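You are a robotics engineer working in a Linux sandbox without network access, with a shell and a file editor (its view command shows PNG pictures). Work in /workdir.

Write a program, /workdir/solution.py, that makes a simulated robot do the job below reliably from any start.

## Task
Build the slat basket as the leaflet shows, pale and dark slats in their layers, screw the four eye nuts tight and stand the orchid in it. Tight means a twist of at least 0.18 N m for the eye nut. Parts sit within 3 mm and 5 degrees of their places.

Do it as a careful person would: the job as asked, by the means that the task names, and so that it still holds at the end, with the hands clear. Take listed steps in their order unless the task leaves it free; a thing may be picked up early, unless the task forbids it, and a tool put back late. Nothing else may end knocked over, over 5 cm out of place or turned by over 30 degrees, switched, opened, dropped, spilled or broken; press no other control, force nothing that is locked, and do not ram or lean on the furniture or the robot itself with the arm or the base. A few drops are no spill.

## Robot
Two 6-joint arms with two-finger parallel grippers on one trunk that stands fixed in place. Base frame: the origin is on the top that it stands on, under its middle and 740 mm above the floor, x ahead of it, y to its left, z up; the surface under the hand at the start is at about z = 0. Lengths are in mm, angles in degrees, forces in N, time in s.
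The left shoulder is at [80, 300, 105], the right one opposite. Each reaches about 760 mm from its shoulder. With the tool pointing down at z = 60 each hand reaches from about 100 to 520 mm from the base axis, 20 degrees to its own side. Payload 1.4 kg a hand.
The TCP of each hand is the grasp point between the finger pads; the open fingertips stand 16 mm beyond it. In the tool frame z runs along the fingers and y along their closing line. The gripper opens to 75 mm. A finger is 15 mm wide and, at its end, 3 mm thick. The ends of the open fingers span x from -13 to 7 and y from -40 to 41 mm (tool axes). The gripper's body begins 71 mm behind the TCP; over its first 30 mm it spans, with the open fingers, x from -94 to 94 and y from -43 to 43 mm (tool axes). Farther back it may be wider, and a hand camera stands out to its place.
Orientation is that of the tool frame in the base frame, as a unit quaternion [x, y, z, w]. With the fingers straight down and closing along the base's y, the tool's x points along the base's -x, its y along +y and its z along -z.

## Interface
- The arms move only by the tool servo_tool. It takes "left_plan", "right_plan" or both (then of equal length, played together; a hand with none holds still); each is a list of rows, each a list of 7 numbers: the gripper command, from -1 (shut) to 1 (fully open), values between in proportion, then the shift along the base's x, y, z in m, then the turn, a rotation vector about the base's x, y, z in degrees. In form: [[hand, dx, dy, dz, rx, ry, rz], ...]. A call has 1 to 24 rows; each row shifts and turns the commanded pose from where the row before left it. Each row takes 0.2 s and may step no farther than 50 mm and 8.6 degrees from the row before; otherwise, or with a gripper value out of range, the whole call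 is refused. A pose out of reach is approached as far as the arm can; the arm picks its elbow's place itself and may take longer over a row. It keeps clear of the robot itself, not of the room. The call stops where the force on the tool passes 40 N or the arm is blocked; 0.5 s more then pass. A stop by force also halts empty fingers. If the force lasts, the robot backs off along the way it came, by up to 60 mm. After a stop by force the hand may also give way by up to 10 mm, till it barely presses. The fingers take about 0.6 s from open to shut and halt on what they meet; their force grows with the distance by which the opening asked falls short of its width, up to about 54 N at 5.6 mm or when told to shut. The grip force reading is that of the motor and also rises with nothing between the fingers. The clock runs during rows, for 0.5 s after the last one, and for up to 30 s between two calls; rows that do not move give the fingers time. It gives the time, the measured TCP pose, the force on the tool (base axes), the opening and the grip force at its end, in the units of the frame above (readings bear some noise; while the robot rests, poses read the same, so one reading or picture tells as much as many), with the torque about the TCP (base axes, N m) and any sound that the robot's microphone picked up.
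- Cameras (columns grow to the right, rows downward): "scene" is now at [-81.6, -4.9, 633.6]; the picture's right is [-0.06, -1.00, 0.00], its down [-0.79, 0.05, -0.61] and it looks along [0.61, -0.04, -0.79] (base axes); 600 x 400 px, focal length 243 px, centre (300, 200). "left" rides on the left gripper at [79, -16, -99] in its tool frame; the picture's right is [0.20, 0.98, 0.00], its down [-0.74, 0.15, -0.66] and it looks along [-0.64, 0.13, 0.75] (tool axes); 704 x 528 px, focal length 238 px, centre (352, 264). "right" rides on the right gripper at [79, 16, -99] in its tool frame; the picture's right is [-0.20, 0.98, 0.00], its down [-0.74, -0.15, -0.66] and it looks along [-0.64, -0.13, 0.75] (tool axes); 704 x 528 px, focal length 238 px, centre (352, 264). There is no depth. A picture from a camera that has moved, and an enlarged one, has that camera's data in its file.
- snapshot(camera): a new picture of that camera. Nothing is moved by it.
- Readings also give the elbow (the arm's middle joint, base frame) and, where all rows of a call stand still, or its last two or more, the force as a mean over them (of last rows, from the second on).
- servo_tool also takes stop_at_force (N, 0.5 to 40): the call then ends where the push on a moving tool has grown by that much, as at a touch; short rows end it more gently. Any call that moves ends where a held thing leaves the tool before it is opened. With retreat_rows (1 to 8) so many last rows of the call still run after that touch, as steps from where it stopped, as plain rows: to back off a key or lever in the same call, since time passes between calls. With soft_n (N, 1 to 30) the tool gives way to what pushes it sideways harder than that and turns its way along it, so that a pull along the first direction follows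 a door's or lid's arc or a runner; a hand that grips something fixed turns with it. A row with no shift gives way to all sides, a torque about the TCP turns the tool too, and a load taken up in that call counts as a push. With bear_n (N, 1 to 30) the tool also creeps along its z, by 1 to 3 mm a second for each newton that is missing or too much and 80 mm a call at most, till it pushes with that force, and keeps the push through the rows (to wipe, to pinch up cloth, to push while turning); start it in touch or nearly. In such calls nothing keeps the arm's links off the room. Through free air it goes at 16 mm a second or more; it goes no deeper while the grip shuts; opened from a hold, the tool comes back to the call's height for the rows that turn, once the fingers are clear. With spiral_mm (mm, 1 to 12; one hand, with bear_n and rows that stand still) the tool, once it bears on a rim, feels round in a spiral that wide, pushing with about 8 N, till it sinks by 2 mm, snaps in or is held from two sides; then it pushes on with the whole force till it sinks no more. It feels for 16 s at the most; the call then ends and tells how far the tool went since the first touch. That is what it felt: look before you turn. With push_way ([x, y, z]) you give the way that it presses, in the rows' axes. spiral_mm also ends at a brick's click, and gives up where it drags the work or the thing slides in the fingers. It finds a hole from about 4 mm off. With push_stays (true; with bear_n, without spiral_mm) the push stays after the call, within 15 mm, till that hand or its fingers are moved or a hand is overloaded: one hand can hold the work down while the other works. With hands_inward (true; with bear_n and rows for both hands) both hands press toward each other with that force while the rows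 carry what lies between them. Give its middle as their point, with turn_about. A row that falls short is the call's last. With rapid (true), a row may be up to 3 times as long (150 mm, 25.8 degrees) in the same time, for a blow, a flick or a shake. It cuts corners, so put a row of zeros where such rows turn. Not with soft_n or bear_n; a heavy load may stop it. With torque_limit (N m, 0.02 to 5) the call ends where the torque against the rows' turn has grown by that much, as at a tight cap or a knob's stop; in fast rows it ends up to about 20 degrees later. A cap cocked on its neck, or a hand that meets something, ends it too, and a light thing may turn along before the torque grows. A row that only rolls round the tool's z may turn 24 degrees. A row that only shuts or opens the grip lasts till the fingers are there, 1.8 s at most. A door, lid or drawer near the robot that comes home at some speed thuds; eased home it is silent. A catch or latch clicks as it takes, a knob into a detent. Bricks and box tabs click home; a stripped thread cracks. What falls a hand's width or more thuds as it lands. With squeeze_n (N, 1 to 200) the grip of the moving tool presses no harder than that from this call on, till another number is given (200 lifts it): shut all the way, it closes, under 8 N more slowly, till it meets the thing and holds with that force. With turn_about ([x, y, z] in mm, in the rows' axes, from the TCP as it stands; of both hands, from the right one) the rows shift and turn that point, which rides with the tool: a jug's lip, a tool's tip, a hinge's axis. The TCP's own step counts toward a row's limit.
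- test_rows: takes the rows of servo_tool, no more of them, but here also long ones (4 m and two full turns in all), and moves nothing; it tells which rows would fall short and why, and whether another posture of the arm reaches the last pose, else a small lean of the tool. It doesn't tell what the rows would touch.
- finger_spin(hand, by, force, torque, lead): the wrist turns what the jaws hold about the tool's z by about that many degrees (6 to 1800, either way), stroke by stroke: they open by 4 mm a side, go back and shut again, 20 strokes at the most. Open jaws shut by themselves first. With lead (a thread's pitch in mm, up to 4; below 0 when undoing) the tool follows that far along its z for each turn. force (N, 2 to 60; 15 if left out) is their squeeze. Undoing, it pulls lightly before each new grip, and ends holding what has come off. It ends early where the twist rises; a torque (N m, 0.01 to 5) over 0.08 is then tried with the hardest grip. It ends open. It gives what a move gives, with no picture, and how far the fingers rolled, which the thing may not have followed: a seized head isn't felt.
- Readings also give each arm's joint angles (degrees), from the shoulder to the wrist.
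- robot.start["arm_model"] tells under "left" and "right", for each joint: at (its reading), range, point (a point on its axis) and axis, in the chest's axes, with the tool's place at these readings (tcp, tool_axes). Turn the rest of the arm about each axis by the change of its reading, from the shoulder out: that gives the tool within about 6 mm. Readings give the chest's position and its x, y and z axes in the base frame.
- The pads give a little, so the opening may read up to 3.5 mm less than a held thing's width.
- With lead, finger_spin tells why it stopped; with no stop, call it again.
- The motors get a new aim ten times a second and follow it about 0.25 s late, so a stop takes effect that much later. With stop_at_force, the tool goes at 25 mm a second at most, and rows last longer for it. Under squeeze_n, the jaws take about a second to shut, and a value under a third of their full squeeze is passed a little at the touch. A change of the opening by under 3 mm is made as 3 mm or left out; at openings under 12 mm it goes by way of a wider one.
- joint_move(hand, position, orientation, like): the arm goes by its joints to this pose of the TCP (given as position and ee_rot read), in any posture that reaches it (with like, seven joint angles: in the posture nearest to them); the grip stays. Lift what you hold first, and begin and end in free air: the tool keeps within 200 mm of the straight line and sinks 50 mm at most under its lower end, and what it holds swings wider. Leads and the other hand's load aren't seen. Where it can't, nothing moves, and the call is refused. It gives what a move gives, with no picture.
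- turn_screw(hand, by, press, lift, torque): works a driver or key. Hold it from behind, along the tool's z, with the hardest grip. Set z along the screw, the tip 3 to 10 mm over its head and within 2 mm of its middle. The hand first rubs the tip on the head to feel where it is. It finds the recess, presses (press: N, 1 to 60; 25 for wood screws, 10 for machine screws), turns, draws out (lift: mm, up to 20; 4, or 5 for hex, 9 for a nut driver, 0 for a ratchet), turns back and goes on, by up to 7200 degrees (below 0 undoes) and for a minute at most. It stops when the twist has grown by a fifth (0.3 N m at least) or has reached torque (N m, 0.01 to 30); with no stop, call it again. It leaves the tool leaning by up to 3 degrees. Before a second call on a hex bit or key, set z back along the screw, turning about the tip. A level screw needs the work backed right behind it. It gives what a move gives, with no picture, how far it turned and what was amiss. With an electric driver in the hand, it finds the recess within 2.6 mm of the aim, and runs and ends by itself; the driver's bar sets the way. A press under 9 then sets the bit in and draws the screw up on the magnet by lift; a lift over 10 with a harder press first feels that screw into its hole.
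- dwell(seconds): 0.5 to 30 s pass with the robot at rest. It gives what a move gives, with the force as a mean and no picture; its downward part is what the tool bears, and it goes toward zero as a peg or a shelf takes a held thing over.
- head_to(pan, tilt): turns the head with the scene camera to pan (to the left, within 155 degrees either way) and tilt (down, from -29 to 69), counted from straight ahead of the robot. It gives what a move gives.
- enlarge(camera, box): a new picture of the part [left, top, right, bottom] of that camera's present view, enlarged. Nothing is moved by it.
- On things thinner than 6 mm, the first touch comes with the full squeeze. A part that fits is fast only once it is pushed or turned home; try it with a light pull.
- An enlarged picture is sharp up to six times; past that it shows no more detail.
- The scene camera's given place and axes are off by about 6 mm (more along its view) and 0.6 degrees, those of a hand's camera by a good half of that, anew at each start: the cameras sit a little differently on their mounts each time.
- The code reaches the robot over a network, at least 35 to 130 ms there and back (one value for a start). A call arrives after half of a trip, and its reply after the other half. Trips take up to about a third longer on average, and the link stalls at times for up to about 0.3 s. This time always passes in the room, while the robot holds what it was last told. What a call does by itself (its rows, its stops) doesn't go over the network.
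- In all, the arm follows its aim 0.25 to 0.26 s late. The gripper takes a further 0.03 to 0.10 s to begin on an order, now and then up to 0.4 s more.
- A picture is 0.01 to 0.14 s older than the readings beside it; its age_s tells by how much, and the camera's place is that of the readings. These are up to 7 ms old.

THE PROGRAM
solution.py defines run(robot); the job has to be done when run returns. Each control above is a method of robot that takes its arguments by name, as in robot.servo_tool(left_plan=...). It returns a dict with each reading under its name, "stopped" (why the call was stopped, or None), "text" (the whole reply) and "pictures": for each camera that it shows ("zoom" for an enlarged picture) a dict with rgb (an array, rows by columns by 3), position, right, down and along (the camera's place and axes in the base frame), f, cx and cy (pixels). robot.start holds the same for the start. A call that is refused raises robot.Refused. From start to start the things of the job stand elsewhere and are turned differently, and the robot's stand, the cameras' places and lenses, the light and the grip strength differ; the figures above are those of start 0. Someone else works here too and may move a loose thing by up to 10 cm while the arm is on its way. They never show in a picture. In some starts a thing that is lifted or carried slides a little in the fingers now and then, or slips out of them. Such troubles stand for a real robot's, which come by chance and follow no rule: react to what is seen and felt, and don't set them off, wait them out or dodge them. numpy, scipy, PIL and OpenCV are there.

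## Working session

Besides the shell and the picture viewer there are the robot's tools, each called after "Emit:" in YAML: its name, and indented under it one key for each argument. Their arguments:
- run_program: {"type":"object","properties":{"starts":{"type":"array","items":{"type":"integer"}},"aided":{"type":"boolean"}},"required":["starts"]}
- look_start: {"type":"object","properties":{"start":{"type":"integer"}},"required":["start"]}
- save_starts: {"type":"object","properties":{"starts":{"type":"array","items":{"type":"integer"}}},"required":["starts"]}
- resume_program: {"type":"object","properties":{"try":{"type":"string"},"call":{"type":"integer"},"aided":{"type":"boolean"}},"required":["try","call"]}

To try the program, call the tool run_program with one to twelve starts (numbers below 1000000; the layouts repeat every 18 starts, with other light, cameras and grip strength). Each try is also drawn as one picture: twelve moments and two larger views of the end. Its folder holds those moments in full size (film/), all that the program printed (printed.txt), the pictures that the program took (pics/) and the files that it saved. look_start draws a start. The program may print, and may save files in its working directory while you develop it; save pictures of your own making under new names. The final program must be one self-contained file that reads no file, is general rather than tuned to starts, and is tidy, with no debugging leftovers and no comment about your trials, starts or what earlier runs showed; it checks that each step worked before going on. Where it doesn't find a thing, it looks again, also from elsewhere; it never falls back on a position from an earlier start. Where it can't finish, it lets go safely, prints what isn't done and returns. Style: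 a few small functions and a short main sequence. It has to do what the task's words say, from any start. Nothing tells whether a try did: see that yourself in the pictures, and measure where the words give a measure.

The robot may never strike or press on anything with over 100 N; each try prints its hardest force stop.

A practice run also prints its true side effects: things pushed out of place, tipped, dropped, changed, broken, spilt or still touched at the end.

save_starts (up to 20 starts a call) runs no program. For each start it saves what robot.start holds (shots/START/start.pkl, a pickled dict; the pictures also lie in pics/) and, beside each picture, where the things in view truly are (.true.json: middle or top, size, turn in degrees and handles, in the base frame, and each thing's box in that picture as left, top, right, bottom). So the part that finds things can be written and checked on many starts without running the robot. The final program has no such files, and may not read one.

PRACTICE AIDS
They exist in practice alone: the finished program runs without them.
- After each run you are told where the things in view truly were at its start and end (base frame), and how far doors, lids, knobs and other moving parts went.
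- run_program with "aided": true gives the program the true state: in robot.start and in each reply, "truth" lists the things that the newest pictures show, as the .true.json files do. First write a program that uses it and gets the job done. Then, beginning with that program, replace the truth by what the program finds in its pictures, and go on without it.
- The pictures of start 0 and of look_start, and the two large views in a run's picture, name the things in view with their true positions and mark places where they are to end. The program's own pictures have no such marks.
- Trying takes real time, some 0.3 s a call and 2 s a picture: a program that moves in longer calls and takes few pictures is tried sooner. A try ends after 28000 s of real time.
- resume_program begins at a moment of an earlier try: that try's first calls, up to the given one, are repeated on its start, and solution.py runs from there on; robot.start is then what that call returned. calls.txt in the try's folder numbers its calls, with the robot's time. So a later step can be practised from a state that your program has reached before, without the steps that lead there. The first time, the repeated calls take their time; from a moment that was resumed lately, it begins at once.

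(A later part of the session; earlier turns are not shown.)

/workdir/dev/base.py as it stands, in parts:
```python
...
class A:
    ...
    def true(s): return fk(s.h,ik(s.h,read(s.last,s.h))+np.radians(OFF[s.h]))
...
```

View /tmp/a.png

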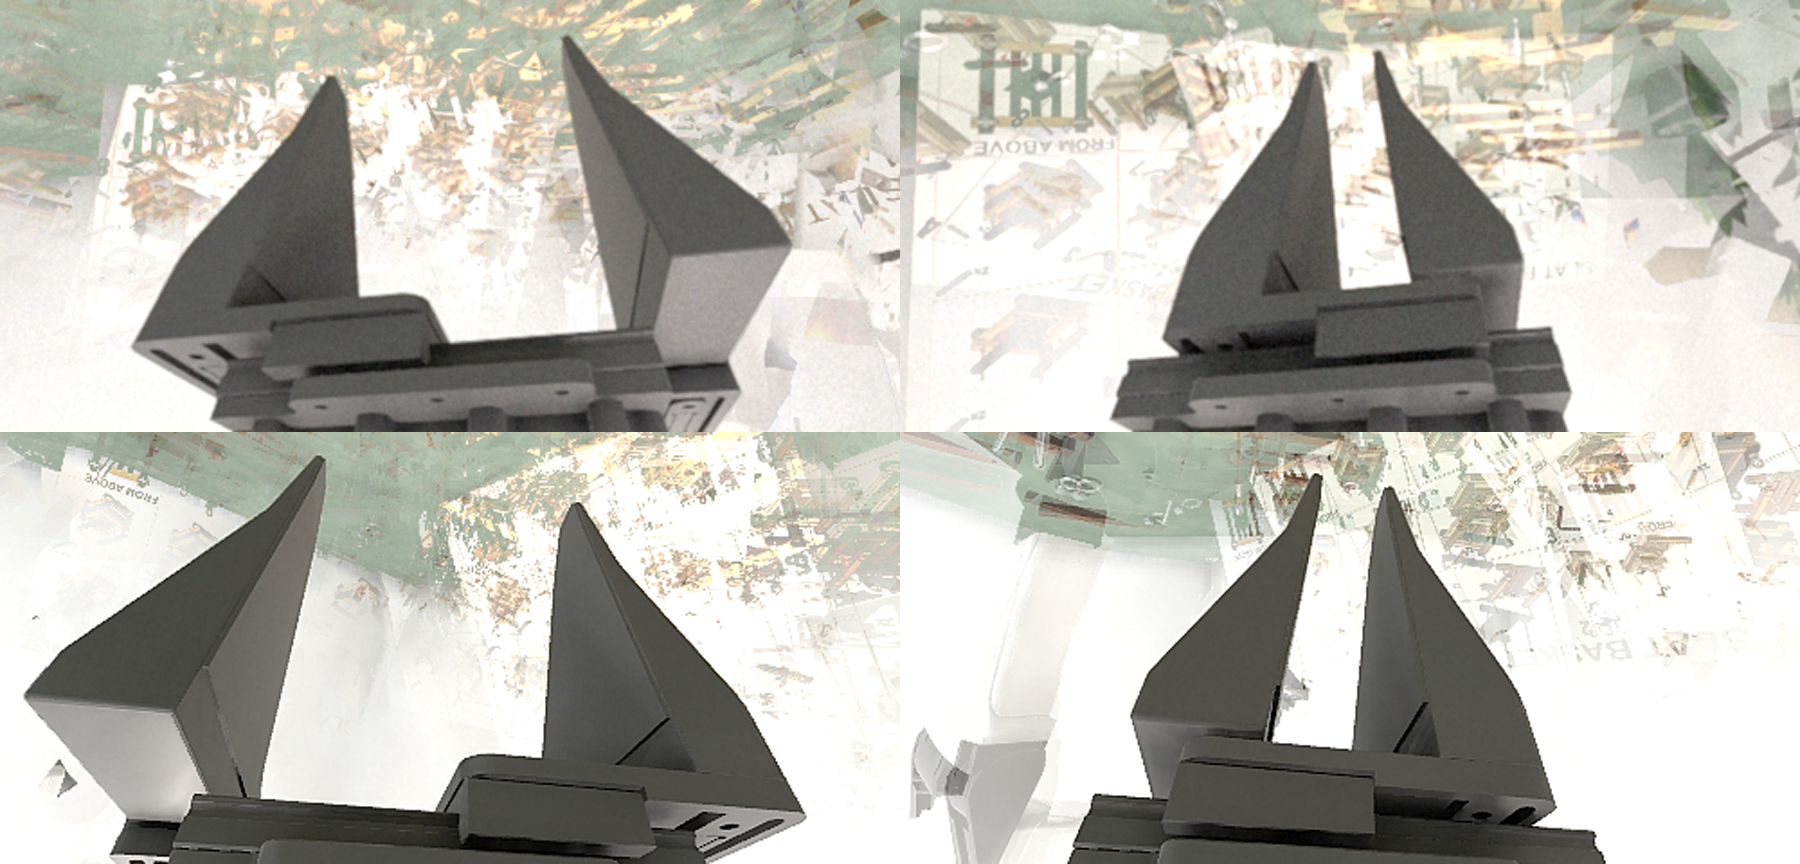

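```bash
cd /workdir; ls; ls dev; cat dev/kin.py; cat dev/vis.py
```

```text
dev
pics
runs
shots
solution.py
start0
armfit.py
ba.py
base.py
data.py
e1.py
e2.py
e3.py
e4.py
fits.pkl
fits2.pkl
jig.py
kin.py
mont.py
p.npy
rec.py
t.py
t2.py
vis.py
import numpy as np
from scipy.spatial.transform import Rotation as Rot

SIDE = {"left": 1.0, "right": -1.0}
UPPER, FORE, WRIST, HAND, CRANK = 264.0, 252.3, 74.0, 166.3, 44.0
FORE_BEND = np.radians(13.76)
LOW = np.radians([-148.0, -88.0, 2.0, -88.0, 2.0, -118.0])
HIGH = np.radians([173.0, 118.0, 175.0, 88.0, 178.0, 118.0])


def rx(a):
    c, s = np.cos(a), np.sin(a)
    return np.array([[1, 0, 0], [0, c, -s], [0, s, c]])


def ry(a):
    c, s = np.cos(a), np.sin(a)
    return np.array([[c, 0, s], [0, 1, 0], [-s, 0, c]])


def rz(a):
    c, s = np.cos(a), np.sin(a)
    return np.array([[c, -s, 0], [s, c, 0], [0, 0, 1]])


def pose(R=np.eye(3), p=(0, 0, 0)):
    T = np.eye(4)
    T[:3, :3], T[:3, 3] = R, p
    return T


def inv(T):
    return pose(T[:3, :3].T, -T[:3, :3].T @ T[:3, 3])


def chain(hand, q):
    """Shoulder, elbow, wrist and tool pose at the six joint angles q."""
    s = SIDE[hand]
    R = rz(-s * q[0])
    shoulder = np.array([60.0, 300.0 * s, 105.0]) + 20.0 * R[:, 0]
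    elbow = shoulder + UPPER * (R @ ry(q[1]))[:, 2]
    wrist = elbow + FORE * (R @ ry(q[1] + q[2] - FORE_BEND))[:, 2]
    R = R @ ry(q[1] + q[2] + q[3])
    centre = wrist + WRIST * R[:, 2]
    R = R @ rx(-s * (q[4] - np.pi / 2)) @ rz(-s * q[5])
    return shoulder, elbow, wrist, pose(R, centre + R @ [CRANK, 0, HAND])


def fk(hand, q):
    return chain(hand, q)[3]


def ik(hand, T):
    """Joint angles (elbow up) for a tool pose, or None beyond the links' length."""
    s = SIDE[hand]
    centre = T[:3, 3] - T[:3, :3] @ [CRANK, 0, HAND] - [60.0, 300.0 * s, 105.0]
    azimuth = np.arctan2(centre[1], centre[0])
    R = rz(-azimuth) @ T[:3, :3]
    pitch = np.arctan2(R[0, 2], R[2, 2]) % (2 * np.pi)
    lean = -np.arcsin(np.clip(R[1, 2], -1, 1))
    roll = np.arctan2(R[1, 0], R[1, 1])
    r = np.hypot(centre[0], centre[1]) - 20.0 - WRIST * np.sin(pitch)
    z = centre[2] - WRIST * np.cos(pitch)
    c = (r * r + z * z - UPPER ** 2 - FORE ** 2) / (2 * UPPER * FORE)
    if abs(c) > 1:
        return None
    bend = np.arccos(c)
    lift = np.arctan2(r, z) - np.arctan2(FORE * np.sin(bend), UPPER + FORE * c)
    elbow = bend + FORE_BEND
    return np.array([-s * azimuth, lift, elbow, pitch - lift - elbow, np.pi / 2 - s * lean, -s * roll])


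def margin(hand, T):
    """Degrees left to the nearest joint limit or to the stretched elbow; negative out of reach."""
    q = ik(hand, T)
    if q is None:
        return -90.0
    return np.degrees(min((q - LOW).min(), (HIGH - q).min(), q[2] - FORE_BEND - 0.3))
import itertools
import cv2
from scipy.ndimage import map_coordinates

TABLE, PALE, DARK, GREY, ANY = range(5)
AXES, BEVEL = np.eye(3), 1.0
HUES = np.array([[0.0, 0.0], [0.29, 0.22], [0.45, 0.15], [0.11, -0.12]])


def apply(T, P):
    return np.asarray(P, float) @ T[:3, :3].T + T[:3, 3]


def nudge(d):
    """The pose of a small shift d[:3] and rotation vector d[3:] (radians)."""
    return pose(Rot.from_rotvec(d[3:]).as_matrix(), d[:3])


def twist(T):
    return np.r_[T[:3, 3], Rot.from_matrix(T[:3, :3]).as_rotvec()]


def chroma(rgb, blur=0.8):
    light = np.log(cv2.GaussianBlur(rgb.astype(np.float32), (0, 0), blur) + 4)
    return light[..., :2] - light[..., 1:]


def table_hue(rgb):
    hue = chroma(rgb, 1.5)[:220].reshape(-1, 2)
    return np.median(hue[hue[:, 0] < np.percentile(hue[:, 0], 30) + 0.04], axis=0)


class View:
    """A picture with its lens and each pixel's likeness to table, pale wood, dark wood and grey."""

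    def __init__(self, picture, tint):
        self.rgb = picture["rgb"].astype(np.float32)
        self.f, self.centre = picture["f"], np.array([picture["cx"], picture["cy"]]) - 0.5
        self.hue = chroma(self.rgb) - tint
        far = (((self.hue[:, :, None] - HUES) / [0.06, 0.09]) ** 2).sum(-1)
        like = np.exp(-0.5 * (far - far.min(-1, keepdims=True))).astype(np.float32)
        self.like = like / like.sum(-1, keepdims=True)
        self.hidden = np.zeros(self.rgb.shape[:2], np.uint8)

    def project(self, P):
        return self.f * P[..., :2] / np.maximum(P[..., 2:], 1e-3) + self.centre

    def rays(self, uv):
        return np.concatenate([(uv - self.centre) / self.f, np.ones_like(uv[..., :1])], -1)

    def shows(self, uv, border=2):
        h, w = self.hidden.shape
        u, v = np.round(np.clip(uv, -1, 9999)).astype(int).T
        inside = (u >= border) & (v >= border) & (u < w - border) & (v < h - border)
        return (inside & (self.hidden[v.clip(0, h - 1), u.clip(0, w - 1)] == 0)).T


def pixels(image, uv):
    flat = uv.reshape(-1, uv.shape[-2], 2).astype(np.float32)
    out = cv2.remap(image, flat[..., 0], flat[..., 1], cv2.INTER_LINEAR, borderMode=cv2.BORDER_REPLICATE)
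    return out.reshape(uv.shape[:-1] + image.shape[2:])


def first_hit(boxes, eye, rays):
    """For each ray, the run to the first box (rows: middle, half size, tone) and that box's tone."""
    rays = np.where(np.abs(rays) < 1e-9, 1e-9, rays)[:, None]
    a, b = (boxes[:, :3] - boxes[:, 3:6] - eye) / rays, (boxes[:, :3] + boxes[:, 3:6] - eye) / rays
    near, far = np.minimum(a, b).max(-1), np.maximum(a, b).min(-1)
    near = np.where((near < far) & (far > 0), near, np.inf)
    run = near.min(1)
    return run, np.where(np.isfinite(run), boxes[near.argmin(1), 6], TABLE).astype(int)


def rounded(core, way, hint, radius, eye):
    """Rims (point, direction, outward) where the line of sight grazes a round edge about these core points."""
    out = np.cross(way, core - eye)
    out = out / (np.linalg.norm(out, axis=-1, keepdims=True) + 1e-9)
    out = out * np.where((out * hint).sum(-1, keepdims=True) < 0, -1, 1)
    return np.stack([core + radius * out, np.broadcast_to(way, core.shape), out], 1)


def box_rims(box, eye, step, thin):
    """The outline of a box as seen from the eye, but for edges behind a face seen under less than thin."""
    middle, half = box[:3], box[3:6] - BEVEL
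    beyond = lambda axis, sign: sign * (eye[axis] - middle[axis]) - half[axis]
    out, far = [np.zeros((0, 3, 3))], np.linalg.norm(eye - middle)
    for axis, i, j in itertools.permutations(range(3)):
        for si, sj in itertools.product((-1, 1), repeat=2):
            if beyond(i, si) > 0 >= beyond(j, sj) and (j != 2 or 2 * half[j] * beyond(i, si) > thin * far ** 2):
                t = np.linspace(1.5 - half[axis], half[axis] - 1.5, max(2, int(2 * half[axis] / step)))
                corner = si * AXES[i] + sj * AXES[j]
                out.append(rounded(middle + corner * half + t[:, None] * AXES[axis], AXES[axis], corner, BEVEL, eye))
    return np.concatenate(out)


def post_rims(x, y, low, high, radius, eye, step):
    """The two sides of an upright cylinder."""
    core = np.array([[x, y, z] for z in np.linspace(low, high, max(2, int((high - low) / step)))])
    side = np.cross(AXES[2], core[0] - eye)
    return np.concatenate([rounded(core, AXES[2], s * side, radius, eye) for s in (-1, 1)])


def normals(view, X, rims):
    P = apply(X, rims[:, 0])
    uv = view.project(P)
    along = view.project(P + 0.1 * rims[:, 1] @ X[:3, :3].T) - uv
    n = along[:, ::-1] * [1, -1] / (np.linalg.norm(along, axis=1, keepdims=True) + 1e-9)
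    outward = view.project(P + 0.1 * rims[:, 2] @ X[:3, :3].T) - uv
    return P, uv, n * np.sign((n * outward).sum(1, keepdims=True))


def outline(view, X, boxes, posts=(), step=4.0):
    """The visible rims of a body at X in the camera's frame, with the tones inside and outside of them."""
    eye = inv(X)[:3, 3]
    parts = [(box_rims(b, eye, step, 4.0 / view.f), b[6]) for b in boxes]
    parts += [(post_rims(*p[:5], eye, step / 2), p[5]) for p in posts]
    rims = np.concatenate([r for r, _ in parts])
    inner = np.concatenate([np.full(len(r), t, int) for r, t in parts])
    P, uv, n = normals(view, X, rims)
    keep = (P[:, 2] > 20) & view.shows(uv)
    rims, inner, P, uv, n = rims[keep], inner[keep], P[keep], uv[keep], n[keep]
    keep = first_hit(boxes, eye, rims[:, 0] + 0.6 * rims[:, 2] - eye)[0] > 0.99
    outer = [first_hit(boxes, eye, view.rays(uv + (s + 0.5 * view.f / P[:, 2:]) * n) @ X[:3, :3])[1] for s in (0.5, 3.0)]
    keep &= (outer[0] == outer[1]) & (outer[0] != inner)
    return rims[keep], inner[keep], outer[0][keep]


def contrast(view, uv, n, inner, outer, offsets):
    """How well each rim's two tones meet at these offsets along its normal, from 0 to 1."""
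    rows = np.arange(len(uv))[:, None]
    side = lambda s: pixels(view.like, uv[:, None] + (offsets + s)[:, None] * n[:, None])
    within, beyond = (side(-1.2) + side(-2.4)) / 2, (side(1.2) + side(2.4)) / 2
    cols = np.arange(len(offsets))
    own = within[rows, cols, inner[:, None]]
    other = np.where(outer[:, None] == ANY, 1 - beyond[rows, cols, inner[:, None]],
                     beyond[rows, cols, np.minimum(outer, GREY)[:, None]])
    return own * other


def match(view, uv, n, inner, outer, reach):
    """The offset of the picture's edge from each rim, and a weight for it."""
    offsets = np.arange(-reach, reach + 0.01, 0.5)
    good = contrast(view, uv, n, inner, outer, offsets)
    best = (good * np.exp(-0.5 * (offsets / reach) ** 2)).argmax(1)
    near = np.arange(-2.5, 2.51, 0.25)
    line = uv[:, None] + (offsets[best][:, None] + near)[..., None] * n[:, None]
    change = pixels(view.rgb, line + 0.7 * n[:, None]) - pixels(view.rgb, line - 0.7 * n[:, None])
    slope = np.linalg.norm(change, axis=-1)
    slope = np.where(((outer == TABLE) & (inner != GREY))[:, None], change[..., 1] - change[..., 0], slope)
    slope = np.maximum(slope - 0.55 * slope.max(1, keepdims=True), 0) + 1e-9
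    offset = offsets[best] + (slope * near).sum(1) / slope.sum(1)
    return offset, good.max(1) * (good.max(1) > 0.25) * view.shows(uv + offset[:, None] * n)


def fit(view, X, edges, prior, reaches=(8, 4, 2), noise=1.0):
    """Move a body from X (camera frame) till its edges lie on the picture's.

    prior is the information on X in the body's frame. Returns the pose, the information
    that the picture gave, and the share of the rims that were found."""
    start, gained, share = X, np.zeros((6, 6)), 0.0
    for reach in reaches:
        rims, inner, outer = edges(view, X)
        if len(rims) < 8:
            return X, gained, 0.0
        P, uv, n = normals(view, X, rims)
        offset, weight = match(view, uv, n, inner, outer, reach)
        aim = uv + offset[:, None] * n
        for scale in (0.7 * reach, 0.4 * reach, 0.3 * reach, 0.3 * reach):
            P = apply(X, rims[:, 0])
            miss = ((aim - view.project(P)) * n).sum(1)
            g = view.f / P[:, 2:] * np.c_[n, -(n * P[:, :2]).sum(1) / P[:, 2]] @ X[:3, :3]
            J = np.c_[g, np.cross(rims[:, 0], g)]
            w = weight / (1 + (miss / scale) ** 2) ** 2 / noise ** 2
            gained = J.T @ (w[:, None] * J)
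            X = X @ nudge(np.linalg.solve(gained + prior, J.T @ (w * miss) - prior @ twist(inv(start) @ X)))
        share = np.mean((weight > 0) & (np.abs(miss) < 1.5))
    return X, gained, share


def spread(shift, turn):
    """The information of a pose known to within shift (mm) and turn (degrees) about each axis."""
    return np.diag(np.r_[np.ones(3) * shift, np.radians(np.ones(3) * turn)] ** -2.0)


def slide(view, X, edges, reach):
    """Turn the camera by up to reach pixels so that the body's outline falls best on the picture."""
    rims, inner, outer = edges(view, X)
    if len(rims) < 8:
        return X
    some = slice(None, None, len(rims) // 250 + 1)
    _, uv, n = normals(view, X, rims[some])
    grid = np.stack(np.meshgrid(*2 * [np.arange(-reach, reach + 1, 2.0)]), -1).reshape(-1, 2)
    soft = cv2.GaussianBlur(view.like, (0, 0), 1.5)
    rows, cols = np.arange(len(uv))[:, None], np.arange(len(grid))
    own = pixels(soft, (uv - 3 * n)[:, None] + grid)[rows, cols, inner[some, None]]
    other = pixels(soft, (uv + 3 * n)[:, None] + grid)[rows, cols, np.minimum(outer[some, None], GREY)]
    middle = uv.mean(0)
    a, b = view.rays(np.array([middle, middle + grid[(own * other).sum(0).argmax()]]))
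    return nudge(np.r_[0, 0, 0, np.cross(a, b) / np.linalg.norm(a) / np.linalg.norm(b)]) @ X
```

```bash
cd /workdir; cat dev/base.py dev/rec.py dev/data.py dev/jig.py dev/armfit.py dev/mont.py; ls runs; ls shots/0
```

```text
def read(r,h):
    return pose(Rot.from_quat(r[h+'_ee_rot']).as_matrix(), r[h+'_position'])
def tool(p,yaw,tilt,lean=0): return pose(rz(np.radians(yaw))@ry(np.radians(180-tilt))@rx(np.radians(lean)),p)
def to_rows(Ts,g): return [[g,*((b[:3,3]-a[:3,3])/1000).tolist(),*Rot.from_matrix(b[:3,:3]@a[:3,:3].T).as_rotvec(degrees=True).tolist()] for a,b in zip(Ts,Ts[1:])]
def joint_rows(h,A,B,g,step=45):
    qa,qb=ik(h,A),ik(h,B)
    for n in range(1,200):
        rows=to_rows([A]+[fk(h,qa+(qb-qa)*k/n) for k in range(1,n+1)],g)
        if all(np.linalg.norm(r[1:4])<step/1000 and np.linalg.norm(r[4:])<8 for r in rows): return rows
OFF={'left':[-0.7,-0.35,0.46,1.55,-0.6,-1.8],'right':[-0.35,0.3,-2.7,2.3,-0.92,1.84]}
class A:
    def __init__(s,robot,h): s.r=robot;s.h=h;s.cmd=read(robot.start,h);s.g=1;s.last=robot.start
    def true(s): return fk(s.h,ik(s.h,read(s.last,s.h))+np.radians(OFF[s.h]))
    def send(s,rows,**kw):
        for i in range(0,len(rows),24):
            s.last=r=s.r.servo_tool(**{s.h+'_plan':rows[i:i+24]},**kw)
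            if r['stopped']: print(r['stopped']);s.cmd=read(r,s.h);return False
        return True
    def go(s,T,g=None,step=45,**kw):
        s.g=s.g if g is None else g
        assert margin(s.h,T)>0,T
        T=fk(s.h,ik(s.h,T)-np.radians(OFF[s.h]))
        if s.send(joint_rows(s.h,s.cmd,T,s.g,step)+[[s.g,0,0,0,0,0,0]],**kw): s.cmd=T;return True
    def grip(s,g,**kw): s.g=g;s.send([[g,0,0,0,0,0,0]]*4,**kw);print('grip',s.last[s.h+'_width'],s.last[s.h+'_grasp_force'])
    def zoom(s,P,k,cam=None):
        p=s.r.snapshot(camera=cam or s.h)['pictures'][cam or s.h];d=np.array(P)-p['position'];H,W=p['rgb'].shape[:2]
        u,v=[p[c]+p['f']*(d@p[a])/(d@p['along']) for c,a in(('cx','right'),('cy','down'))]
        w,h=W/k/2,H/k/2;u=np.clip(u,w,W-w);v=np.clip(v,h,H-h)
        s.r.enlarge(camera=cam or s.h,box=[int(u-w),int(v-h),int(u+w),int(v+h)])
import pickle, time as _time
np.set_printoptions(precision=2, suppress=True, linewidth=200)
class Rec:
    """development recorder"""
    def __init__(self, robot):
        self._r = robot; self.start = robot.start; self.Refused = robot.Refused; self.n = 0
        self.f = open('log.pkl', 'wb'); self._put('start', {}, robot.start)
    def _put(self, name, kw, r):
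        d = {k: v for k, v in r.items() if k != 'pictures'}
        d['pictures'] = {c: {k: v for k, v in p.items() if k != 'rgb'} for c, p in r.get('pictures', {}).items()}
        pickle.dump((self.n, name, kw, d), self.f); self.f.flush()
    def note(self, name, **kw):
        pickle.dump((self.n, 'note:' + name, kw, {}), self.f); self.f.flush()
    def __getattr__(self, name):
        fn = getattr(self._r, name)
        def call(**kw):
            self.n += 1
            r = fn(**kw); self._put(name, kw, r); return r
        return call
import pickle,glob,os,numpy as np
from PIL import Image
np.set_printoptions(precision=2,suppress=True,linewidth=200)
def log(run):
    out=[]
    with open(f'/workdir/runs/{run}/log.pkl','rb') as f:
        while True:
            try: out.append(pickle.load(f))
            except Exception: break
    return out
def pics(run):
    "yield (n, camera, picture dict, last readings)"
    last=None
    fs=sorted(glob.glob(f'/workdir/runs/{run}/pics/*.png'),key=lambda f:int(os.path.basename(f).split('_')[0]))
    byc={c:[f for f in fs if f.endswith(c+'.png')] for c in ('left','right','scene','zoom')}
    for n,name,kw,r in log(run):
        if 'left_position' in r: last=r
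        for c,p in r.get('pictures',{}).items():
            f=byc[c].pop(0) if byc[c] else ''
            if os.path.exists(f):
                p=dict(p);p['file']=f
                yield n,kw.get('camera',c),c=='zoom',p,last
def rgb(p):
    p['rgb']=np.array(Image.open(p['file']).convert('RGB'));return p
from kin import *
exec(open('vis.py').read())
from data import *
def jigboxes(p):
    bx,by,bz,cx,cw,cl,fl,fw,fp,kh,kx,ky,k0,k1=p[:14]
    B=[[0,0,bz/2,bx,by,bz/2,PALE]]
    B+=[[s*cx,0,bz+7,cw,cl,7,DARK] for s in(-1,1)]
    B+=[[0,s*fp,bz+21,fl,fw,7,DARK] for s in(-1,0,1)]
    for sx in(-1,1):
        for sy in(-1,1):
            B+=[[sx*(kx+7),sy*(k0+ky)/2,bz+kh/2,7,(ky-k0)/2,kh/2,PALE],[sx*(k1+kx+14)/2,sy*(ky+7),bz+kh/2,(kx+14-k1)/2,7,kh/2,PALE]]
    return np.array(B,float)
def camT(p): return pose(np.array([p['right'],p['down'],p['along']]).T,p['position'])
def orth(T):
    u,_,v=np.linalg.svd(T[:3,:3]);return pose(u@v,T[:3,3])
def draw(view,X,rims,col=(255,0,255),im=None,s=1):
    im=cv2.resize(view.rgb.astype(np.uint8),None,fx=s,fy=s,interpolation=cv2.INTER_CUBIC) if im is None else im
    for u,v in view.project(apply(X,rims[:,0])): cv2.circle(im,(int(((u+.5)*s-.5)*8),int(((v+.5)*s-.5)*8)),6,col,-1,cv2.LINE_AA,3)
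    return im
P0=np.array([108,108,6,62,9,80,70,7,27,12,72,81,45,40,62,62,127,3.])
def posts(p): return [(sx*p[14],sy*p[15],p[16]-16,p[16]-2,p[17],GREY) for sx in(-1,1) for sy in(-1,1)]
from jig import *
from scipy.optimize import least_squares
F=pickle.load(open('fits2.pkl','rb'))
def torques(h,q):
    def U(q):
        s,e,w,T=chain(h,q)
        return 9.81e-3*(1.4*(s[2]+e[2])/2+1.0*(e[2]+w[2])/2+.4*w[2]+.4*apply(T,[-44,0,-166])[2]+.7*apply(T,[-35,0,-95])[2])
    return np.array([(U(q-1e-4*e)-U(q+1e-4*e))/2e-4 for e in np.eye(6)])
for run in ('006_start0','006_start18','006_start7'):
    L=log(run);D=[]
    for r_,n,c,C,X,I,sh,X1 in F:
        if r_!=run or sh<.7: continue
        rd=[l[3] for l in L if l[0]<n and 'left_position' in l[3]]
        q=np.radians(np.delete(rd[-1][c+'_joint angles'],2));T=fk(c,q)
        qp=next(np.radians(np.delete(x[c+'_joint angles'],2)) for x in rd[::-1] if np.abs(np.delete(x[c+'_joint angles'],2)-np.degrees(q)).max()>2)
        D.append((c,C,X,q,inv(T)@C,torques(c,q),np.sign(q-qp)))
    M={h:nudge(np.mean([twist(d[4]) for d in D if d[0]==h],0)) for h in SIDE}
    print(run,len(D))
    for use in ((1,0,0,0),(1,1,0,0),(1,1,1,1)):
        def res(x):
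            B=pose(rz(x[2]),[x[0],x[1],0]);out=[]
            for c,C,X,q,_,tau,sg in D:
                y=x[3:33] if c=='left' else x[33:]
                q=ik(c,C@inv(M[c]))
                qq=q+np.radians(y[:6]+use[1]*y[6:12]*tau+use[2]*y[12:18]*np.tanh(tau/.05)+use[3]*y[18:24]*sg)
                Ct=fk(c,qq)@M[c]@nudge(np.r_[y[24:27],np.radians(y[27:30])])
                e=twist(inv(X)@inv(Ct)@B);out+=list(e*[1,1,1,200,200,200])
            for y in (x[3:33],x[33:]): out+=list(y/np.r_[[3]*6,[2]*6,[1]*12,3,3,6,[.4]*3]*.5)
            return np.array(out)
        r=least_squares(res,np.r_[378,-102,0,np.zeros(60)])
        e=r.fun[:-60].reshape(-1,6);print(use,r.x[:3],e.std(0)/[1,1,1,3.5,3.5,3.5])
        if use[2]:
          for y in (r.x[3:33],r.x[33:]): print('   off',y[:6],'sag',y[6:12],'g-play',y[12:18],'dir',y[18:24],'cam',y[24:])
print(np.array([d[5] for d in D]).mean(0),np.array([d[5] for d in D]).std(0))
import sys
from PIL import Image
def mont(fs,out,cols=2,scale=1.0):
    ims=[Image.open(f) if isinstance(f,str) else Image.fromarray(f) for f in fs]
    w=int(max(i.width for i in ims)*scale);h=int(max(i.height for i in ims)*scale)
    im=Image.new('RGB',(w*cols,h*((len(ims)+cols-1)//cols)))
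    for k,i in enumerate(ims): im.paste(i.resize((int(i.width*scale),int(i.height*scale)),Image.LANCZOS),((k%cols)*w,(k//cols)*h))
    im.save(out)
if __name__=='__main__':
    mont(sys.argv[4:],sys.argv[1],int(sys.argv[2]),float(sys.argv[3]))
002_start1
003_start0
004_start2
005_start0
006_start0
006_start18
006_start7
007_start0
008_start0
009_start0
pics
start.pkl
```

View /workdir/start0/pics/000_scene.png

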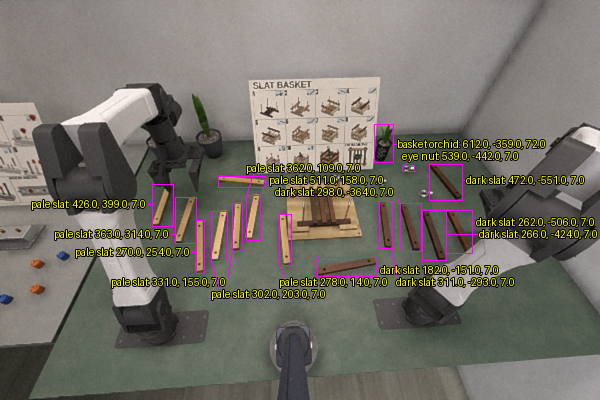

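```bash
cd /workdir; ls runs/007_start0 runs/007_start0/pics runs/008_start0 runs/009_start0; cat dev/e3.py dev/e4.py; ls shots/0/pics; cat shots/0/pics/*scene*.true.json | head -c 3000
```

```text
runs/007_start0:
calls.txt
film
film.png
log.pkl
pics
printed.txt
solution.py

runs/007_start0/pics:
000_left.json
000_left.png
000_right.json
000_right.png
000_scene.json
000_scene.png
004_scene.json
004_scene.png
005_zoom.json
005_zoom.png
006_scene.json
006_scene.png
007_zoom.json
007_zoom.png
009_scene.json
009_scene.png
010_zoom.json
010_zoom.png
011_scene.json
011_scene.png
012_zoom.json
012_zoom.png
015_right.json
015_right.png
016_zoom.json
016_zoom.png
017_right.json
017_right.png
018_zoom.json
018_zoom.png
020_right.json
020_right.png
021_zoom.json
021_zoom.png
023_right.json
023_right.png
024_zoom.json
024_zoom.png
025_right.json
025_right.png
026_zoom.json
026_zoom.png
027_right.json
027_right.png
028_zoom.json
028_zoom.png
031_right.json
031_right.png
032_zoom.json
032_zoom.png
033_right.json
033_right.png
034_zoom.json
034_zoom.png
035_right.json
035_right.png
036_zoom.json
036_zoom.png
038_right.json
038_right.png
039_zoom.json
039_zoom.png
041_right.json
041_right.png
042_zoom.json
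042_zoom.png
046_right.json
046_right.png
047_zoom.json
047_zoom.png
050_right.json
050_right.png
052_zoom.json
052_zoom.png
054_right.json
054_right.png
055_zoom.json
055_zoom.png
057_right.json
057_right.png
058_zoom.json
058_zoom.png
061_right.json
061_right.png
062_zoom.json
062_zoom.png
064_right.json
064_right.png
065_zoom.json
065_zoom.png

runs/008_start0:
calls.txt
film
film.png
log.pkl
pics
printed.txt
solution.py

runs/009_start0:
calls.txt
film
film.png
log.pkl
pics
printed.txt
solution.py
def run(robot):
    robot=Rec(robot);R,L=A(robot,'right'),A(robot,'left')
    R.go(tool([200,-500,200],-30,20))
    # gripper seen by the scene camera
    for T,g in ((tool([250,-60,330],90,80,-30),0),(tool([250,-60,330],80,70,0),0),(tool([230,-100,300],60,60,20),-1)):
        if margin('right',T)<1: print('skip');continue
        R.go(T,g);R.zoom((T@[-20,0,-40,1])[:3],2.5,'scene');R.zoom(T[:3,3],6,'scene')
    R.go(tool([330,-400,200],0,20),1)
    for T in (tool([440,-420,90],0,10),tool([440,-400,70],40,10),tool([450,-440,70],-50,20)):
        R.go(T);R.zoom([475,-350,10],5);R.zoom([435,-462,10],5);R.zoom([612,-359,70],3)
    R.go(tool([298,-364,70],-5,20),-0.1);R.zoom([298,-364,7],2)
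    R.go(tool([298,-364,35],-5,20));R.zoom([298,-364,7],2)
    R.go(tool([298,-364,0],-5,20),step=4,stop_at_force=6);print(R.true()[:3,3],R.last['right_contact_force'])
    T=R.true();T[2,3]+=2;R.go(T);print(R.true()[:3,3]);R.zoom([298,-364,7],2)
    R.grip(-1);R.go(tool([298,-364,170],-5,20));R.zoom(R.true()[:3,3]+[0,0,-20],2)
    for T in (tool([374.5,-164.6,155],0,20),tool([374.5,-40.6,155],0,20),tool([312.5,-102.6,155],90,20),tool([436.5,-102.6,155],90,20)):
        print(margin('right',T))
        if margin('right',T)<1: continue
        R.go(T);R.zoom(R.true()[:3,3]+[0,0,-30],2)
def run(robot):
    robot=Rec(robot);R=A(robot,'right');h='right';rng=np.random.default_rng(0)
    R.go(tool([200,-500,200],-30,20));T0=tool([370,-160,200],0,20);R.go(T0);q0=ik(h,T0)
    for row in ([0,0,4e-5,0,0,0],[0,0,1.4e-4,0,0,0],[0,0,0,0,0,.04],[0,0,0,0,0,.014]):
        a=read(R.last,h)
        R.send([[1]+row]*24*8)
        b=read(R.last,h);print(np.array(row)*192*[1e3,1e3,1e3,1,1,1],b[:3,3]-a[:3,3],Rot.from_matrix(b[:3,:3]@a[:3,:3].T).as_rotvec(degrees=True),R.last['time'])
        R.send([[1]+[-x*192/6 for x in row]]*6)
    print(R.last['text'])
    print(robot.test_rows(right_plan=[[1,.01,0,0,0,0,0],[1,.3,0,0,0,0,0]])['text'])
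000_left.json
000_left.png
000_left.true.json
000_right.json
000_right.png
000_right.true.json
000_scene.json
000_scene.png
000_scene.true.json
{"time_s": 0.0, "things": [{"name": "pale slat", "centre": [278.0, 14.0, 7.0], "size": [160.0, 18.0, 14.0], "yaw": 4.0, "tilt": 0, "foot_top_z": [0.0, 14.0], "box": [279, 214, 291, 265]}, {"name": "pale slat", "centre": [362.0, 109.0, 7.0], "size": [160.0, 18.0, 14.0], "yaw": -6.0, "tilt": 0, "foot_top_z": [0.0, 14.0], "box": [246, 195, 260, 240]}, {"name": "pale slat", "centre": [331.0, 155.0, 7.0], "size": [160.0, 18.0, 14.0], "yaw": 2.0, "tilt": 0, "foot_top_z": [0.0, 14.0], "box": [232, 203, 242, 251]}, {"name": "pale slat", "centre": [302.0, 203.0, 7.0], "size": [160.0, 18.0, 14.0], "yaw": 179.0, "tilt": 0, "foot_top_z": [0.0, 14.0], "box": [211, 211, 227, 261]}, {"name": "dark slat", "centre": [182.0, -151.0, 7.0], "size": [160.0, 18.0, 14.0], "yaw": -82.0, "tilt": 0, "foot_top_z": [0.0, 14.0], "box": [317, 257, 376, 276]}, {"name": "dark slat", "centre": [311.0, -293.0, 7.0], "size": [160.0, 18.0, 14.0], "yaw": -9.0, "tilt": 0, "foot_top_z": [0.0, 14.0], "box": [379, 201, 392, 248]}, {"name": "dark slat", "centre": [298.0, -364.0, 7.0], "size": [160.0, 18.0, 14.0], "yaw": -5.0, "tilt": 0, "foot_top_z": [0.0, 14.0], "box": [400, 203, 421, 251]}, {"name": "dark slat", "centre": [266.0, -424.0, 7.0], "size": [160.0, 18.0, 14.0], "yaw": -5.0, "tilt": 0, "foot_top_z": [0.0, 14.0], "box": [422, 210, 446, 260]}, {"name": "pale slat", "centre": [270.0, 254.0, 7.0], "size": [160.0, 18.0, 14.0], "yaw": 10.0, "tilt": 0, "foot_top_z": [0.0, 14.0], "box": [196, 220, 204, 273]}, {"name": "pale slat", "centre": [363.0, 314.0, 7.0], "size": [160.0, 18.0, 14.0], "yaw": -3.0, "tilt": 0, "foot_top_z": [0.0, 14.0], "box": [175, 197, 196, 243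]}, {"name": "pale slat", "centre": [426.0, 399.0, 7.0], "size": [160.0, 18.0, 14.0], "yaw": 1.0, "tilt": 0, "foot_top_z": [0.0, 14.0], "box": [152, 184, 173, 226]}, {"name": "pale slat", "centre": [511.0, 158.0, 7.0], "size": [160.0, 18.0, 14.0], "yaw": -101.0, "tilt": 0, "foot_top_z": [0.0, 14.0], "box": [218, 176, 265, 187]}, {"name": "dark slat", "centre": [262.0, -506.0, 7.0], "size": [160.0, 18.0, 14.0], "yaw": 178.0, "tilt": 0, "foot_top_z": [0.0, 14.0], "box": [446, 210, 472, 253]}, {"name": "dark slat", "centre": [472.0, -551.0, 7.0], "size": [160.0, 18.0, 14.0], "yaw": 10.0, "tilt": 0, "foot_top_z": [0.0, 14.0], "box": [429, 164, 462, 200]}, {"name": "basket orchid", "centre": [612.0, -359.0, 72.0], "size": [79.0, 52.0, 144.0], "yaw": -1.0, "tilt": 0, "foot_top_z": [0.0, 144.0], "box": [374, 124, 393, 162]}, {"name": "eye nut", "centre": [539.0, -442.0, 7.0], "size": [28.0, 18.0, 39.0], "yaw": 162.0, "tilt": 102, "foot_top_z": [-6.0, 20.0], "box": [402, 165, 414, 171]}]}
```

```bash
cd /workdir; python3 dev/mont.py /tmp/a.png 3 1.0 $(for i in 1 2 3 4 5 6 7 8 9; do echo shots/$i/pics/000_scene.png; done); python3 dev/mont.py /tmp/b.png 3 1.0 $(for i in 10 11 12 13 14 15 16 17; do echo shots/$i/pics/000_scene.png; done)
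python3 - <<'E'
import json,glob
for i in range(18):
    T={}
    for f in glob.glob(f'/workdir/shots/{i}/pics/*.true.json'):
        for t in json.load(open(f))['things']: T[(t['name'],tuple(t['centre']))]=t
    s=lambda n:' '.join(f"({t['centre'][0]:.0f},{t['centre'][1]:.0f},{t['yaw']:.0f})" for k,t in T.items() if n in k[0])
    print(i,'nut',s('nut'),'orch',s('orchid'),'n',sum('slat' in k[0] for k in T), {k[0] for k in T}-{'pale slat','dark slat','eye nut','basket orchid'})
E
```

```text
0 nut (539,-442,162) orch (612,-359,-1) n 14 set()
1 nut (661,-402,-93) orch (450,-543,-100) n 14 set()
2 nut (404,-284,96) orch (492,-514,-10) n 14 set()
3 nut (539,-579,139) orch (472,-681,-26) n 14 set()
4 nut (406,-678,-16) orch (566,-604,-79) n 14 set()
5 nut (360,-416,-9) orch (473,-479,-14) n 14 set()
6 nut (378,-623,-91) orch (558,-535,-43) n 14 set()
7 nut (387,-171,160) orch (353,-289,89) n 14 set()
8 nut (451,-458,32) orch (216,-581,-156) n 14 set()
9 nut (416,-230,-85) orch (273,-564,111) n 14 set()
10 nut (352,-422,16) orch (543,-492,18) n 14 set()
11 nut (503,-31,-21) orch (461,-460,-80) n 14 set()
12 nut (524,-321,155) orch (656,-400,-66) n 14 set()
13 nut (576,-581,-1) orch (610,-476,-7) n 14 set()
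14 nut (482,24,-134) orch (548,-388,-168) n 14 set()
15 nut (137,-472,45) orch (475,-532,-6) n 14 set()
16 nut (536,-381,-35) orch (549,-528,-172) n 14 set()
17 nut (642,-406,-126) orch (535,-407,-17) n 14 set()
```

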